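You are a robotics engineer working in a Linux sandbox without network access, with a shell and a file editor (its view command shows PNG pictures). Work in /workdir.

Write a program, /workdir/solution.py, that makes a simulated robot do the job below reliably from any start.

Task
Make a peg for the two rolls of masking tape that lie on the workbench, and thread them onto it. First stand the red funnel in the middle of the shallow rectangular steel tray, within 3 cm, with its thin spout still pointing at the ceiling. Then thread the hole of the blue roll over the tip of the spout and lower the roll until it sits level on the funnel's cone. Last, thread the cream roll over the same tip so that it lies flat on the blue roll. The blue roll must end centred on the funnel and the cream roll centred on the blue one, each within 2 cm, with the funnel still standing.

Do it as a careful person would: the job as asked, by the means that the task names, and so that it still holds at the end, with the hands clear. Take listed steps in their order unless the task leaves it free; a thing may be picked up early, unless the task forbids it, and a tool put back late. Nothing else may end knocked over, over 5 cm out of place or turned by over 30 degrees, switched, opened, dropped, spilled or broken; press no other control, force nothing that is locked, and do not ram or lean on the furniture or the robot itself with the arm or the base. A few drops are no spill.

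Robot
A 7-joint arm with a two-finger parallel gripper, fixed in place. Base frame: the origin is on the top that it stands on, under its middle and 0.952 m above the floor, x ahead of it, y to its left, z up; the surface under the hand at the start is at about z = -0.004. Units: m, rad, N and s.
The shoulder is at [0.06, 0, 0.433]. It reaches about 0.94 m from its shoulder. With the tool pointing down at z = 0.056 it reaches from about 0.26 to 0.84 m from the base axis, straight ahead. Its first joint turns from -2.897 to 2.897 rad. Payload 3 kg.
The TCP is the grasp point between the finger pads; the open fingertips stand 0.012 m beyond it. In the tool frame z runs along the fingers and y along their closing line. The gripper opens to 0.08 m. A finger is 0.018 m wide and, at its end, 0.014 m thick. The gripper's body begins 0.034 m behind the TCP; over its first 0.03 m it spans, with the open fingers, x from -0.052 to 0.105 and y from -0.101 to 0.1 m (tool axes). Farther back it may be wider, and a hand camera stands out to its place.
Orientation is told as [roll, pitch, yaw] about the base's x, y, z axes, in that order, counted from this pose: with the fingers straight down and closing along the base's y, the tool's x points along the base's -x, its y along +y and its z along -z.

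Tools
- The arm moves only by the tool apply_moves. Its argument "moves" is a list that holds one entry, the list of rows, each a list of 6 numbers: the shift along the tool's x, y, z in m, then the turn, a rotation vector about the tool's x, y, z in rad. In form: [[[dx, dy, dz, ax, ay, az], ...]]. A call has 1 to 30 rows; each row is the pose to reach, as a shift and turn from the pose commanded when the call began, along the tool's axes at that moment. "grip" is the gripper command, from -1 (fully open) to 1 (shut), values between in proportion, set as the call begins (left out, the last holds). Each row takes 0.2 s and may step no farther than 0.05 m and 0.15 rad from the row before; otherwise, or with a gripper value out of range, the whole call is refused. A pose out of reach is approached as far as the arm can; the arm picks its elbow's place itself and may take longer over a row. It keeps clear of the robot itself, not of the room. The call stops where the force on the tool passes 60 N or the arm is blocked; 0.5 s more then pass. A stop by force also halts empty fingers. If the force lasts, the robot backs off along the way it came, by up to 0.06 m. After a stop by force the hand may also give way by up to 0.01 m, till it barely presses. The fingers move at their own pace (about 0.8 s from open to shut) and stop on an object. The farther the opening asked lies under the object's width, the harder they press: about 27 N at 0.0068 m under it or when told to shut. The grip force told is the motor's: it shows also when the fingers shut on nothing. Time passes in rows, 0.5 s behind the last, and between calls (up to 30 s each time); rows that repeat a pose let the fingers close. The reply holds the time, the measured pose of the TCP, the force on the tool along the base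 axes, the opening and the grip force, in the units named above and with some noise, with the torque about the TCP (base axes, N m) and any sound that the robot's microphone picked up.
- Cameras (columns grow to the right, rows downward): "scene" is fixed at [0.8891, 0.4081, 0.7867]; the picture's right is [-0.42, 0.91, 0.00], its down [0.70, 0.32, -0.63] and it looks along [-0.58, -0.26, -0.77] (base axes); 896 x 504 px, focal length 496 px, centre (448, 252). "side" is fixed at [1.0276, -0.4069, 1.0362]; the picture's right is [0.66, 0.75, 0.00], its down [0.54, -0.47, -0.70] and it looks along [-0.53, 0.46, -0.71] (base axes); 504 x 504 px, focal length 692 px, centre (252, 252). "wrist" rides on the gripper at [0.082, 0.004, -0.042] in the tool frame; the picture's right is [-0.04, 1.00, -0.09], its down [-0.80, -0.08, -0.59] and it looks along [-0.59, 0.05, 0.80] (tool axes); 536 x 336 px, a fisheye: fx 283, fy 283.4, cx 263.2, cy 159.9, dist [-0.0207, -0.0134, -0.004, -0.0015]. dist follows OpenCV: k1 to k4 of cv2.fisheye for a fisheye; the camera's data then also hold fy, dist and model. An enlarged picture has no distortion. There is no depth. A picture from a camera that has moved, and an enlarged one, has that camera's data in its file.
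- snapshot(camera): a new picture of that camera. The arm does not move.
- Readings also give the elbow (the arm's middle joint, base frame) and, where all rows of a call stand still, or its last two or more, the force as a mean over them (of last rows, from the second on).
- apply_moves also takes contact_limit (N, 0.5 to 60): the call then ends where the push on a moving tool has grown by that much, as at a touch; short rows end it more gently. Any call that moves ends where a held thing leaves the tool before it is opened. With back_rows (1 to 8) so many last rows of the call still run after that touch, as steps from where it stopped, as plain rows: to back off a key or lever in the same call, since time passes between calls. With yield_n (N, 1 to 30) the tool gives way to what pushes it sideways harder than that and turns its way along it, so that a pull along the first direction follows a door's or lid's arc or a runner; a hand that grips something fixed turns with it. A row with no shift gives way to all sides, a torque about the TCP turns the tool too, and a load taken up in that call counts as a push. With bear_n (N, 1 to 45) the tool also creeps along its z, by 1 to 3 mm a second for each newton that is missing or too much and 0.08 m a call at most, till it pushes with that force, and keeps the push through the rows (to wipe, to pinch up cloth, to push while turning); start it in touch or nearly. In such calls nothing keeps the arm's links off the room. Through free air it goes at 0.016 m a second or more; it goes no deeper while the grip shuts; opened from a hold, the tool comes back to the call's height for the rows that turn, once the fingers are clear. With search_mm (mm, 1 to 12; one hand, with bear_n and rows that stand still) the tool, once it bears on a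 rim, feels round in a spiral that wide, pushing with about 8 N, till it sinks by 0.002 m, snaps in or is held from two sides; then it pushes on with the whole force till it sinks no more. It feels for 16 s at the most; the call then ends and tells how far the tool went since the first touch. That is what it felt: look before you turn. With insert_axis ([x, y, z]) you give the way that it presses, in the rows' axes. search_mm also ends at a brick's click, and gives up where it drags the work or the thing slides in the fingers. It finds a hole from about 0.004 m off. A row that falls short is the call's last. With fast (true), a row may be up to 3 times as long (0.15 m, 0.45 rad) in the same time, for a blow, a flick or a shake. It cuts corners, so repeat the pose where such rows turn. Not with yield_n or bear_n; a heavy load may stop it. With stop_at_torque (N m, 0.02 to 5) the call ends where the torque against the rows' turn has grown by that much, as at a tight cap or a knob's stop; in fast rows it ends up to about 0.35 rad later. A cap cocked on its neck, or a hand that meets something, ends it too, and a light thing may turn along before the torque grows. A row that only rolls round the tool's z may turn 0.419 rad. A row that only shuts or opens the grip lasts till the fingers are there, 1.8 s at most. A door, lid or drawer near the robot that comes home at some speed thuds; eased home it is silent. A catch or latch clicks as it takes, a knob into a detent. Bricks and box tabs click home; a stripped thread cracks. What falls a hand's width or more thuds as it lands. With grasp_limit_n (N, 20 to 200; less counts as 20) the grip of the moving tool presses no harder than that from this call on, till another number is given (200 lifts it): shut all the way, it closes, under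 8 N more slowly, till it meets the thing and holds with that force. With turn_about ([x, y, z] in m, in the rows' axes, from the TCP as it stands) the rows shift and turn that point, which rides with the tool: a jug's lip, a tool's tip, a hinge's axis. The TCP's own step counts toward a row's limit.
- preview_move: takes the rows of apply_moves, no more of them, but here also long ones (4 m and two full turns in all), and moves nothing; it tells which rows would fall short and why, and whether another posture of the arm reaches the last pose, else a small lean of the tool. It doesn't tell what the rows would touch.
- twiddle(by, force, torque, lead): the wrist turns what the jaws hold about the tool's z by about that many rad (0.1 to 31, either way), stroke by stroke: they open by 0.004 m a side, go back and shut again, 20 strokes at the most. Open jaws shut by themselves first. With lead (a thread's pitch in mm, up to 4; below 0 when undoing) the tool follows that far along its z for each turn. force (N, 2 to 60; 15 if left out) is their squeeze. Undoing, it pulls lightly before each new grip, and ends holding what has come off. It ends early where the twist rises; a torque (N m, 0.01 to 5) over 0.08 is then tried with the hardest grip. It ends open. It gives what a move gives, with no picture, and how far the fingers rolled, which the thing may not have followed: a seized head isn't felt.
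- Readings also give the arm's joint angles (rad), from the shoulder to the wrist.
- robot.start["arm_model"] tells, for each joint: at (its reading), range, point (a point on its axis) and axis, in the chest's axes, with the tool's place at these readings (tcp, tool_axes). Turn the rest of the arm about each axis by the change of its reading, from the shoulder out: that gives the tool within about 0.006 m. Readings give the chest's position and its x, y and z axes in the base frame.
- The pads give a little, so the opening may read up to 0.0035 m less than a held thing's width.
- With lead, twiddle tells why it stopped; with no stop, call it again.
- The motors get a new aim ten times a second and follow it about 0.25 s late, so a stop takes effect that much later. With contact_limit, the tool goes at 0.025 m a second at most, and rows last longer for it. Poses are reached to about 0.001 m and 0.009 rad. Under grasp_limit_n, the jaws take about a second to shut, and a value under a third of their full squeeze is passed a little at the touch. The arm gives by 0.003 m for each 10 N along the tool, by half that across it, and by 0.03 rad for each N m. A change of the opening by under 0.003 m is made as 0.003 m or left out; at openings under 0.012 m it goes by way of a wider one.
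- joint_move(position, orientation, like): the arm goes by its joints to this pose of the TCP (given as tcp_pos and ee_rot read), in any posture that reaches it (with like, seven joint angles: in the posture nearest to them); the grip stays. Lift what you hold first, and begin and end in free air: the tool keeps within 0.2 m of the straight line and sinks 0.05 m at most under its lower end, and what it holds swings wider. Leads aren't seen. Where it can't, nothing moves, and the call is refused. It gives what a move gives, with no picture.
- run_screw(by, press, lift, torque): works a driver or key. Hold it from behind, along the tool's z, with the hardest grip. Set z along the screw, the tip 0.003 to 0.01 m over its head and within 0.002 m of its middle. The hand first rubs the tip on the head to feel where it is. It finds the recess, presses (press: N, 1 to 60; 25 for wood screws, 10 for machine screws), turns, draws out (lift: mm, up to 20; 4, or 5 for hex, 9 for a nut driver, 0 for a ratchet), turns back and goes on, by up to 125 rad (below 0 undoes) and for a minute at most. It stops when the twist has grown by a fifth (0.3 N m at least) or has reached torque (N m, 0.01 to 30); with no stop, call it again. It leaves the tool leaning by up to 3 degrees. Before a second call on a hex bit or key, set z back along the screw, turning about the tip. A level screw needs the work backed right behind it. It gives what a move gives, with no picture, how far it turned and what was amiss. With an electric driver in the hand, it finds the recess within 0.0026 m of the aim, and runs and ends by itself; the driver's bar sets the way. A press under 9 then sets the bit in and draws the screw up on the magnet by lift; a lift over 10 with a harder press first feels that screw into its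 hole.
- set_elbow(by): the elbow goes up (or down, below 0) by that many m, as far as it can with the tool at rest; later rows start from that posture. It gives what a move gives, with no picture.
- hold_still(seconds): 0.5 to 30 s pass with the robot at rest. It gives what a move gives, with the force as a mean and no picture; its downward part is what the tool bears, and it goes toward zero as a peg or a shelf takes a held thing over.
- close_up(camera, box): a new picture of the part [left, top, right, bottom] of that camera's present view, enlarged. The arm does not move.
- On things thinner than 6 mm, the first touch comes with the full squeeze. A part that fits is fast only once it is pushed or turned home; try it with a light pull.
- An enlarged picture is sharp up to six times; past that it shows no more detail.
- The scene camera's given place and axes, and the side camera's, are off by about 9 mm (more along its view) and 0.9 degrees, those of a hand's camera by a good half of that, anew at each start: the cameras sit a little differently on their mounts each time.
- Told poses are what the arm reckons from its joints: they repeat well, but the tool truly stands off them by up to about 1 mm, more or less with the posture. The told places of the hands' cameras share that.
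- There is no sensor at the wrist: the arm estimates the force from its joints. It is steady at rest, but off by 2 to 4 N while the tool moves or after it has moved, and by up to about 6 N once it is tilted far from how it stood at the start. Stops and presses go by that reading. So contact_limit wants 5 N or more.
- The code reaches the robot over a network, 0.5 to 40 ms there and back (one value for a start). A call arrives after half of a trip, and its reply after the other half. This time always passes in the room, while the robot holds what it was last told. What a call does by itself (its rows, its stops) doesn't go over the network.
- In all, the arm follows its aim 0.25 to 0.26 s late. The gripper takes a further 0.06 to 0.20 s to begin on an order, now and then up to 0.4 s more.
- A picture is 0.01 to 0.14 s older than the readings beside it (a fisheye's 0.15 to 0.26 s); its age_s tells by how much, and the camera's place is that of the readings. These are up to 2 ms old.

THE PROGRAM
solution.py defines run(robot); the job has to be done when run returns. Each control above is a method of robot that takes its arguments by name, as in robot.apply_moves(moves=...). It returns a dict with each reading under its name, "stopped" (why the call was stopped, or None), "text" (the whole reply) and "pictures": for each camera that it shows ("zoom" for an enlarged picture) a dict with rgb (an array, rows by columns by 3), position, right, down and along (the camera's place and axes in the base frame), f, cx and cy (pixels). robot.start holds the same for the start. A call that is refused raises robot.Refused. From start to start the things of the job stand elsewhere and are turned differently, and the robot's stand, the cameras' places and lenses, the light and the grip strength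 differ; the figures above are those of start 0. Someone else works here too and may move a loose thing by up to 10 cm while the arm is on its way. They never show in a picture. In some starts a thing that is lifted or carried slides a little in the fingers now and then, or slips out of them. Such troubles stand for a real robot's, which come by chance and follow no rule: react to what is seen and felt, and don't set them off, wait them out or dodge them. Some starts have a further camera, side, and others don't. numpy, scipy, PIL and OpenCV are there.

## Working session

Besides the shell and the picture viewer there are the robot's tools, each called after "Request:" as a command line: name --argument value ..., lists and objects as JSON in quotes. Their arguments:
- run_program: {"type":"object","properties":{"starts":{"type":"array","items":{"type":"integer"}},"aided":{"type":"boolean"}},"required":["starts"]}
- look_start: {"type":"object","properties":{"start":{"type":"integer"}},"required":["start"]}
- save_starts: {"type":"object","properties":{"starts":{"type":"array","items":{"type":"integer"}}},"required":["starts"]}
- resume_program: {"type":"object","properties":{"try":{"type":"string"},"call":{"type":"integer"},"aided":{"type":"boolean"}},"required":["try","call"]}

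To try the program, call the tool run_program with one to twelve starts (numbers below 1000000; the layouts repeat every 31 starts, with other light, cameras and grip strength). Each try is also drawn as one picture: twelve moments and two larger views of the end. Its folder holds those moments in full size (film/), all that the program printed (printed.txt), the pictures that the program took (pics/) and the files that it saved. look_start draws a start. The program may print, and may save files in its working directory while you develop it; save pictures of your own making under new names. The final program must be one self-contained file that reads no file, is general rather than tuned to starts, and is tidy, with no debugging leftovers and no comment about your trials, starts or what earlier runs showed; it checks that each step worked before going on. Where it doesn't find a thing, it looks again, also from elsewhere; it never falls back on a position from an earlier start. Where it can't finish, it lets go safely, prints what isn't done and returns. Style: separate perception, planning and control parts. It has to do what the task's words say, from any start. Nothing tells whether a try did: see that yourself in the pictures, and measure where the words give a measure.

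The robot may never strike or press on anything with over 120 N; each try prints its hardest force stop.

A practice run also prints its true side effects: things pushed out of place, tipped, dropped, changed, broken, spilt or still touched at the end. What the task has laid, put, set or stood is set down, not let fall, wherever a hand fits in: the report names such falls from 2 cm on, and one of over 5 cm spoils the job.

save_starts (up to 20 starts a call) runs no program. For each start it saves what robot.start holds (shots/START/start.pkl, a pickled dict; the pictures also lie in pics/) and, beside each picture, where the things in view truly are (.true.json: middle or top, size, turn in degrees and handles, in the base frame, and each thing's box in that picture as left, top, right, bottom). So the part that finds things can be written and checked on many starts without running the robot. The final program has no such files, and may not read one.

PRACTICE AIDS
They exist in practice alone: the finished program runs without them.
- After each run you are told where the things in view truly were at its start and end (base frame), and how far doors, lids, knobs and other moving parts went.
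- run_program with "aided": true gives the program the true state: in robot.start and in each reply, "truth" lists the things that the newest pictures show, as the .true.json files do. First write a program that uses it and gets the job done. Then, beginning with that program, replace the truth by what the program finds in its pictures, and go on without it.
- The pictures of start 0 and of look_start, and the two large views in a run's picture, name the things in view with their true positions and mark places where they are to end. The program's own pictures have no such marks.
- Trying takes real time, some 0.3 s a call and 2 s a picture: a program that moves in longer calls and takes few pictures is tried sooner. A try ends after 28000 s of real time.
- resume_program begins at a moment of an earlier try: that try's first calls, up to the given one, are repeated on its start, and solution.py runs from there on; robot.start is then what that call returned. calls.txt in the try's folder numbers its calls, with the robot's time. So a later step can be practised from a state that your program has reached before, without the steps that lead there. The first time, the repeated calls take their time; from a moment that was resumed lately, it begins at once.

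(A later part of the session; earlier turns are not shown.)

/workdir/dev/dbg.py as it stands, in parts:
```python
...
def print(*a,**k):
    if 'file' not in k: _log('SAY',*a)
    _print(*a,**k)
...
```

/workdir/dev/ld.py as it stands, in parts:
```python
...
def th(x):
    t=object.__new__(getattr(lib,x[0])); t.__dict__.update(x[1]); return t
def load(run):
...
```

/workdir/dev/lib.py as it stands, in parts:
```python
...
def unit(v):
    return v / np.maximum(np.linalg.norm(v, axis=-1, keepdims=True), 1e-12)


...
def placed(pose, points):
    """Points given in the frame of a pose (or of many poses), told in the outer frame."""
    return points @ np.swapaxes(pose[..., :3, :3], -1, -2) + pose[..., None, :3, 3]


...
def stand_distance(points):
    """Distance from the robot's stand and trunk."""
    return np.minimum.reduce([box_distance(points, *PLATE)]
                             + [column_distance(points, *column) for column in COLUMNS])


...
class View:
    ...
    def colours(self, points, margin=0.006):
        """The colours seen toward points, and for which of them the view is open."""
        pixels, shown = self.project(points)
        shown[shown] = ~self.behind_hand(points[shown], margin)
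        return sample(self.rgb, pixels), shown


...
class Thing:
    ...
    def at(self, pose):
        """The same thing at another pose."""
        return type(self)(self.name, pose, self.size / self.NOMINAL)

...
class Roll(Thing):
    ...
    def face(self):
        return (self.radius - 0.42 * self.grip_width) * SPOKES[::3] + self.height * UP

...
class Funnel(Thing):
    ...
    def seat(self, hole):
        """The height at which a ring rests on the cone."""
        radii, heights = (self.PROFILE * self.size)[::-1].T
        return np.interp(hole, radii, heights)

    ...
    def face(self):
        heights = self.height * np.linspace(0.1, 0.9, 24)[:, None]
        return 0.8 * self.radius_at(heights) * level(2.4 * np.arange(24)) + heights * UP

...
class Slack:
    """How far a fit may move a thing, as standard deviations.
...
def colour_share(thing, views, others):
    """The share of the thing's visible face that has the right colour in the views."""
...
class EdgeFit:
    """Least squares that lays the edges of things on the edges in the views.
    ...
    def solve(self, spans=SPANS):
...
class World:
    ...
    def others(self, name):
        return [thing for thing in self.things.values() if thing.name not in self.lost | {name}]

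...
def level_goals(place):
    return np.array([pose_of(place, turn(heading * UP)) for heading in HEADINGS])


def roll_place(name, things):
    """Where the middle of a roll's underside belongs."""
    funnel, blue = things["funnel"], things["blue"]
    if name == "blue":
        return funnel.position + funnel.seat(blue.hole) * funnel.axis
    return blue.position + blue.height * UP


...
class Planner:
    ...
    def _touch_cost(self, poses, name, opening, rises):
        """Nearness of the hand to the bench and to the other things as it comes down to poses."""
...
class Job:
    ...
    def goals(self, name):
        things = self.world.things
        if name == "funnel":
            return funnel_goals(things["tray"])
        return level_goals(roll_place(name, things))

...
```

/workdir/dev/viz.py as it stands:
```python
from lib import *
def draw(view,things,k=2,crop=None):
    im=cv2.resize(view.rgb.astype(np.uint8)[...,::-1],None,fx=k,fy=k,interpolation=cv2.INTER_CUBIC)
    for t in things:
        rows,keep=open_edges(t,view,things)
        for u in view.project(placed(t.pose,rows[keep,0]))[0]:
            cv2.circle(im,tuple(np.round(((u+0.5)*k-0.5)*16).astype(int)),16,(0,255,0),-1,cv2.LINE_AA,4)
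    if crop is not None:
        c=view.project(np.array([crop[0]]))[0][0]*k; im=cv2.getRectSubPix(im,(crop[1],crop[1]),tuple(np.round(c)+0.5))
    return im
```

```bash
cd /workdir && grep -A16 'plan cream' runs/012_start11/log.txt | head -18 | cut -c1-140; python - <<'EOF'
import sys; sys.path.insert(0,'/workdir/dev')
from ld import *
from viz import draw
def st(v):
    T={k:th(x) for k,x in v.known.items()}
    if v.held: T[v.held]=T[v.held].at(v.tool@np.linalg.inv(v.grip))
    return T
d,V,w,P=load('012_start0'); v=V[27]; w.things=st(v); ims=[draw(v,list(w.things.values()),1)]
fit=EdgeFit([w.things['tray']],[Slack(shift=(0.03,0.03,0.0004),turn=(0,0,0.2))],[v],w.others('tray')).solve(); print(fit.quality,fit.expected,colour_share(w.things['tray'],[v],w.others('tray')))
c,sh=v.colours(placed(w.things['tray'].pose,w.things['tray'].face())); print(c[sh][:6].round())
d,V,w,P=load('012_start11'); ims+=[draw(V[i],list(st(V[i]).values()),1) for i in (42,)]+[draw(V[i],[],2,(w.things['blue'].position,536))[100:436] for i in (43,44)]
cv2.imwrite('/tmp/a.png',np.vstack([np.hstack(ims[:2]),np.hstack(ims[2:])]))
d,V,w,P=load('012_start7'); v=V[37]; w.things={k:th(x) for k,x in d['plans'][4].items()}; t=w.things['blue']; print(t.position)
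g=np.linalg.inv(t.pose)@v.tool; print(g[:3,3]); goals=level_goals(roll_place('blue',w.things))
print(P._touch_cost(goals@g,'blue',t.grip_width,(0.025,0.06,0.12)).round(1))
print((stand_distance(placed(v.tool,P.hand_balls[:,:3]))-P.hand_balls[:,3]).min())
EOF
```

```text
[143] plan cream 0.3s cost 2.35 head -165->165 lean 50 zmax 0.17 zmid 0.11 q [ 0.5  0.7 -0.   2.6  0.2  0.7 -0.1]
[149] follow_resting v38 q0.99 0.1s cream [212.7 141.6  -3.4] tilt 0.0 ERR [0.7 0.6 0.3] tilt 0 
[150]   #121 apply_moves {'grip': -0.25} [0.2255, 0.0973, 0.1391] F [0.6, -0.6, 3.1] w 0.0497 0.0  [] 
[152] follow_resting v39 q1.00 0.0s cream [212.4 141.6  -3.7] tilt 0.0 ERR [0.4 0.6 0.1] tilt 0 
[155]   #125 apply_moves {'grip': 1.0} [0.2265, 0.0997, 0.0185] F [0.9, -0.3, 2.3] w 0.0177 60.3  [] 
[157] follow_held v40 q1.00 0.0s cream [230.2 142.   51.7] tilt 0.7 ERR [ 0.1  0.9 -0.6] tilt 0 
[157] plan cream 0.1s cost 2.32 head -165->150 lean 50 zmax 0.17 zmid 0.11 q [ 0.5  0.5 -0.   2.6  0.2  0.9 -0. ]
[160] follow_held v41 q1.00 0.0s cream [349.1 290.4 148.3] tilt 0.4 ERR [1.1 1.3 0.1] tilt 1 
[160] follow_resting v41 q1.00 0.0s blue [350.5 291.1  29.5] tilt 1.3 ERR [ 0.7  0.9 -0.8] tilt 1 
[163] follow_held v42 q0.99 0.0s cream [350.2 291.2  87.7] tilt 0.4 ERR [ 1.3  1.2 -0.6] tilt 1 
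[163] follow_resting v42 q0.98 0.0s blue [350.6 291.6  29.4] tilt 1.3 ERR [ 0.8  1.5 -0.8] tilt 1 
[167]   #133 apply_moves {'contact_limit': 5} [0.331, 0.2528, 0.0764] F [-0.5, -1.4, 2.1] w 0.0177 60.7 stopped in row 10: the force on the 
[168]   #134 apply_moves {'grip': 0.37} [0.3282, 0.249, 0.0759] F [-1.4, 0.1, 1.6] w 0.0257 0.0  [] 
[174]   #137 apply_moves {'grip': -1.0} [0.3282, 0.2491, 0.3896] F [-1.6, -0.1, 0.3] w 0.0798 0.1  [] 
[182] find_anyhow v44 q0.92 0.1s cream [346.1 291.4  54.3] tilt 0.7 ERR [-0.8  0.3  0. ] tilt 1 
[182] follow_resting v44 q0.84 0.1s blue [346.7 307.2  29.4] tilt 1.3 ERR [-0.   0.  -0.8] tilt 1 
[182] find_anyhow v44 q0.84 0.1s blue [346.7 307.2  29.4] tilt 1.3 ERR [-0.   0.  -0.8] tilt 1 
[182] follow_resting v44 q0.85 0.1s funnel [346.5 307.8   1. ] tilt 0.0 ERR [-2.   6.6  0.7] tilt 0 dyaw 39 
[0.976] [[41.]] 0.7142857142857143
[[134.  42.  27.]
 [137.  46.  31.]
 [109.  60.  51.]
 [134.  50.  39.]
 [115.  96.  90.]
 [114.  98.  93.]]
[ 0.117 -0.229  0.046]
[ 0.041 -0.001  0.023]
[103.6 103.6 103.5 103.6 103.5 103.6 103.6 103.6 103.6 103.6 103.6 103.6 103.5 103.5 103.6 103.6 103.6 103.6 103.6 103.6 103.6 103.6 103.6 103.6]
0.08588934865641722
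```

View /tmp/a.png

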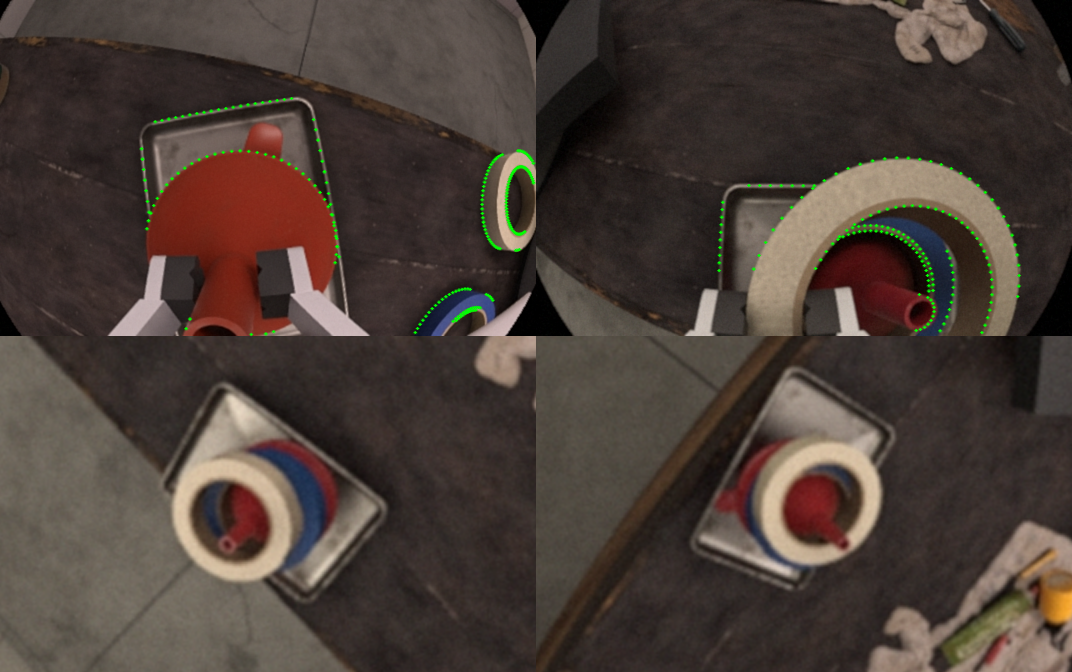

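```bash
cd /workdir && cat > solution.py <<'EOF'
import numpy as np
from scipy.spatial.transform import Rotation
def run(robot):
    r=robot.start; R=Rotation.from_euler('xyz',r['ee_rot']).as_matrix()@np.diag([-1.,1,-1]); up=R[2]
    def show(n,r):
        T=robot.snapshot(camera='wrist')['truth']
        print(n,r['tcp_pos'],r['wrist_force'],[(t['centre'],t['yaw'],t['tilt']) for t in T if t['name'] in('funnel','masking tape')])
    row=lambda d:[*map(float,up*d),0,0,0]
    show('start',r)
    show('touch',robot.apply_moves(moves=[[row(-d) for d in np.linspace(0,0.02,14)[1:]]],contact_limit=5))
    show('open',robot.apply_moves(moves=[[[0,-0.004,0,0,0,0]]*4],grip=0.37))
    show('up',robot.apply_moves(moves=[[row(d) for d in np.linspace(0,0.03,5)[1:]]]))
    show('up',robot.apply_moves(moves=[[row(d) for d in np.linspace(0,0.12,4)[1:]]]))
EOF
python - <<'EOF'
import sys; sys.path.insert(0,'/workdir/dev')
from ld import *
for run in ['011_start%d'%s for s in range(4)]+['012_start%d'%s for s in (0,2,5,9,10,11)]:
    d,V,w,P=load(run); i=max(k for k,v in enumerate(V) if v.held=='blue'); v=V[i]; T=[{k:th(x) for k,x in V[j].known.items()} for j in (i+1,i+3)]
    f0,f1,b=T[0]['funnel'],T[1]['funnel'],T[1]['blue']; u=unit((v.tool[:3,3]-f0.position)*(1,1,0)); h=unit(v.tool[:3,2]*(1,1,0)); h=unit(h-u*(h@u))
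    b0=T[0]['blue']; far=b0.position-b0.hole*unit(u-b0.axis*(u@b0.axis))
    print(run,f'near low {np.degrees(b.axis@u):.1f} ahead low {np.degrees(b.axis@h):.1f} funnel pushed {(f1.position-f0.position)@u*1000:.1f} {(f1.position-f0.position)@h*1000:.1f} far edge over seat {(far[2]-f0.position[2]-f0.seat(b.hole))*1000:.1f} final {(b.position[2]-f0.position[2]-f0.seat(b.hole))*1000:.1f}')
EOF
```

```text
011_start0 near low 1.7 ahead low -2.8 funnel pushed -9.4 0.9 far edge over seat 0.0 final -0.1
011_start1 near low -0.1 ahead low 0.0 funnel pushed -10.9 -0.4 far edge over seat 2.9 final -0.6
011_start2 near low -5.2 ahead low 0.9 funnel pushed -5.8 1.2 far edge over seat -1.0 final -0.6
011_start3 near low -2.5 ahead low 1.3 funnel pushed -7.0 -1.4 far edge over seat 0.0 final -0.4
012_start0 near low -0.7 ahead low -3.9 funnel pushed -9.4 1.9 far edge over seat -1.2 final -0.9
012_start2 near low -3.4 ahead low -1.5 funnel pushed -0.3 1.4 far edge over seat 1.9 final -1.2
012_start5 near low -3.9 ahead low -0.3 funnel pushed -6.9 -0.2 far edge over seat 0.4 final -0.2
012_start9 near low -0.2 ahead low 0.1 funnel pushed -6.3 1.6 far edge over seat 1.6 final 1.1
012_start10 near low -4.0 ahead low -0.1 funnel pushed -4.5 1.1 far edge over seat 1.5 final 0.5
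012_start11 near low -1.2 ahead low -0.4 funnel pushed -9.4 -0.0 far edge over seat 1.6 final -1.9
```

Request:
resume_program --try "012_start11" --call 132 --aided true

```text
start 11: the program ran to its end; ended at 171 s after 9 calls; force stops 0; side effects: none; picture: runs/013_start11/film.png
truly, at the start (base frame, m): funnel middle [0.469, 0.602, 0.055], turned 12.0 degrees; drip tray top [0.343, 0.296, 0.0], turned -122.0 degrees; masking tape middle [0.129, 0.287, 0.008], turned -55.0 degrees; masking tape middle [0.212, 0.141, 0.008], turned -161.0 degrees; steel drip tray middle [0.343, 0.296, 0.005], turned -122.0 degrees; jointing paste tube middle [0.057, 0.529, 0.009], turned 30.0 degrees; yellow spout middle [-0.017, 0.455, 0.002], turned 13.0 degrees; cross-head screwdriver middle [0.184, 0.729, 0.008], turned 166.0 degrees
truly, at the end (base frame, m): funnel middle [0.358, 0.297, 0.059], turned 37.0 degrees; drip tray top [0.345, 0.297, 0.0], turned -122.0 degrees; masking tape middle [0.35, 0.291, 0.042], turned -53.0 degrees; masking tape middle [0.349, 0.29, 0.066], turned 153.0 degrees; steel drip tray middle [0.345, 0.297, 0.005], turned -122.0 degrees; jointing paste tube middle [0.057, 0.529, 0.009], turned 30.0 degrees
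truly, parts that move: oil can trigger turns from 0 (shut) to 12 (open) degrees: -0 at the start, -0 to -0 on the way, -0 at the end
start [0.3305, 0.2522, 0.0877] [-1.2, -0.2, 0.3] [([0.357, 0.296, 0.059], 37.0, 0), ([0.35, 0.29, 0.042], -53.0, 1), ([0.35, 0.291, 0.077], 153.0, 1)]
touch [0.3311, 0.2526, 0.0761] [-0.1, -1.5, 1.6] [([0.358, 0.297, 0.059], 37.0, 0), ([0.35, 0.291, 0.042], -53.0, 1), ([0.35, 0.291, 0.066], 153.0, 1)]
open [0.3286, 0.2489, 0.076] [-2.2, 0.5, 0.9] [([0.358, 0.297, 0.059], 37.0, 0), ([0.35, 0.291, 0.042], -53.0, 0), ([0.349, 0.29, 0.066], 153.0, 0)]
up [0.328, 0.249, 0.1057] [-0.7, -0.8, -0.4] [([0.358, 0.297, 0.059], 37.0, 0), ([0.35, 0.291, 0.042], -53.0, 0), ([0.349, 0.29, 0.066], 153.0, 0)]
up [0.3278, 0.2489, 0.2257] [-1.0, 0.0, -0.7] [([0.358, 0.297, 0.059], 37.0, 0), ([0.35, 0.291, 0.042], -53.0, 0), ([0.349, 0.29, 0.066], 153.0, 0)]
```

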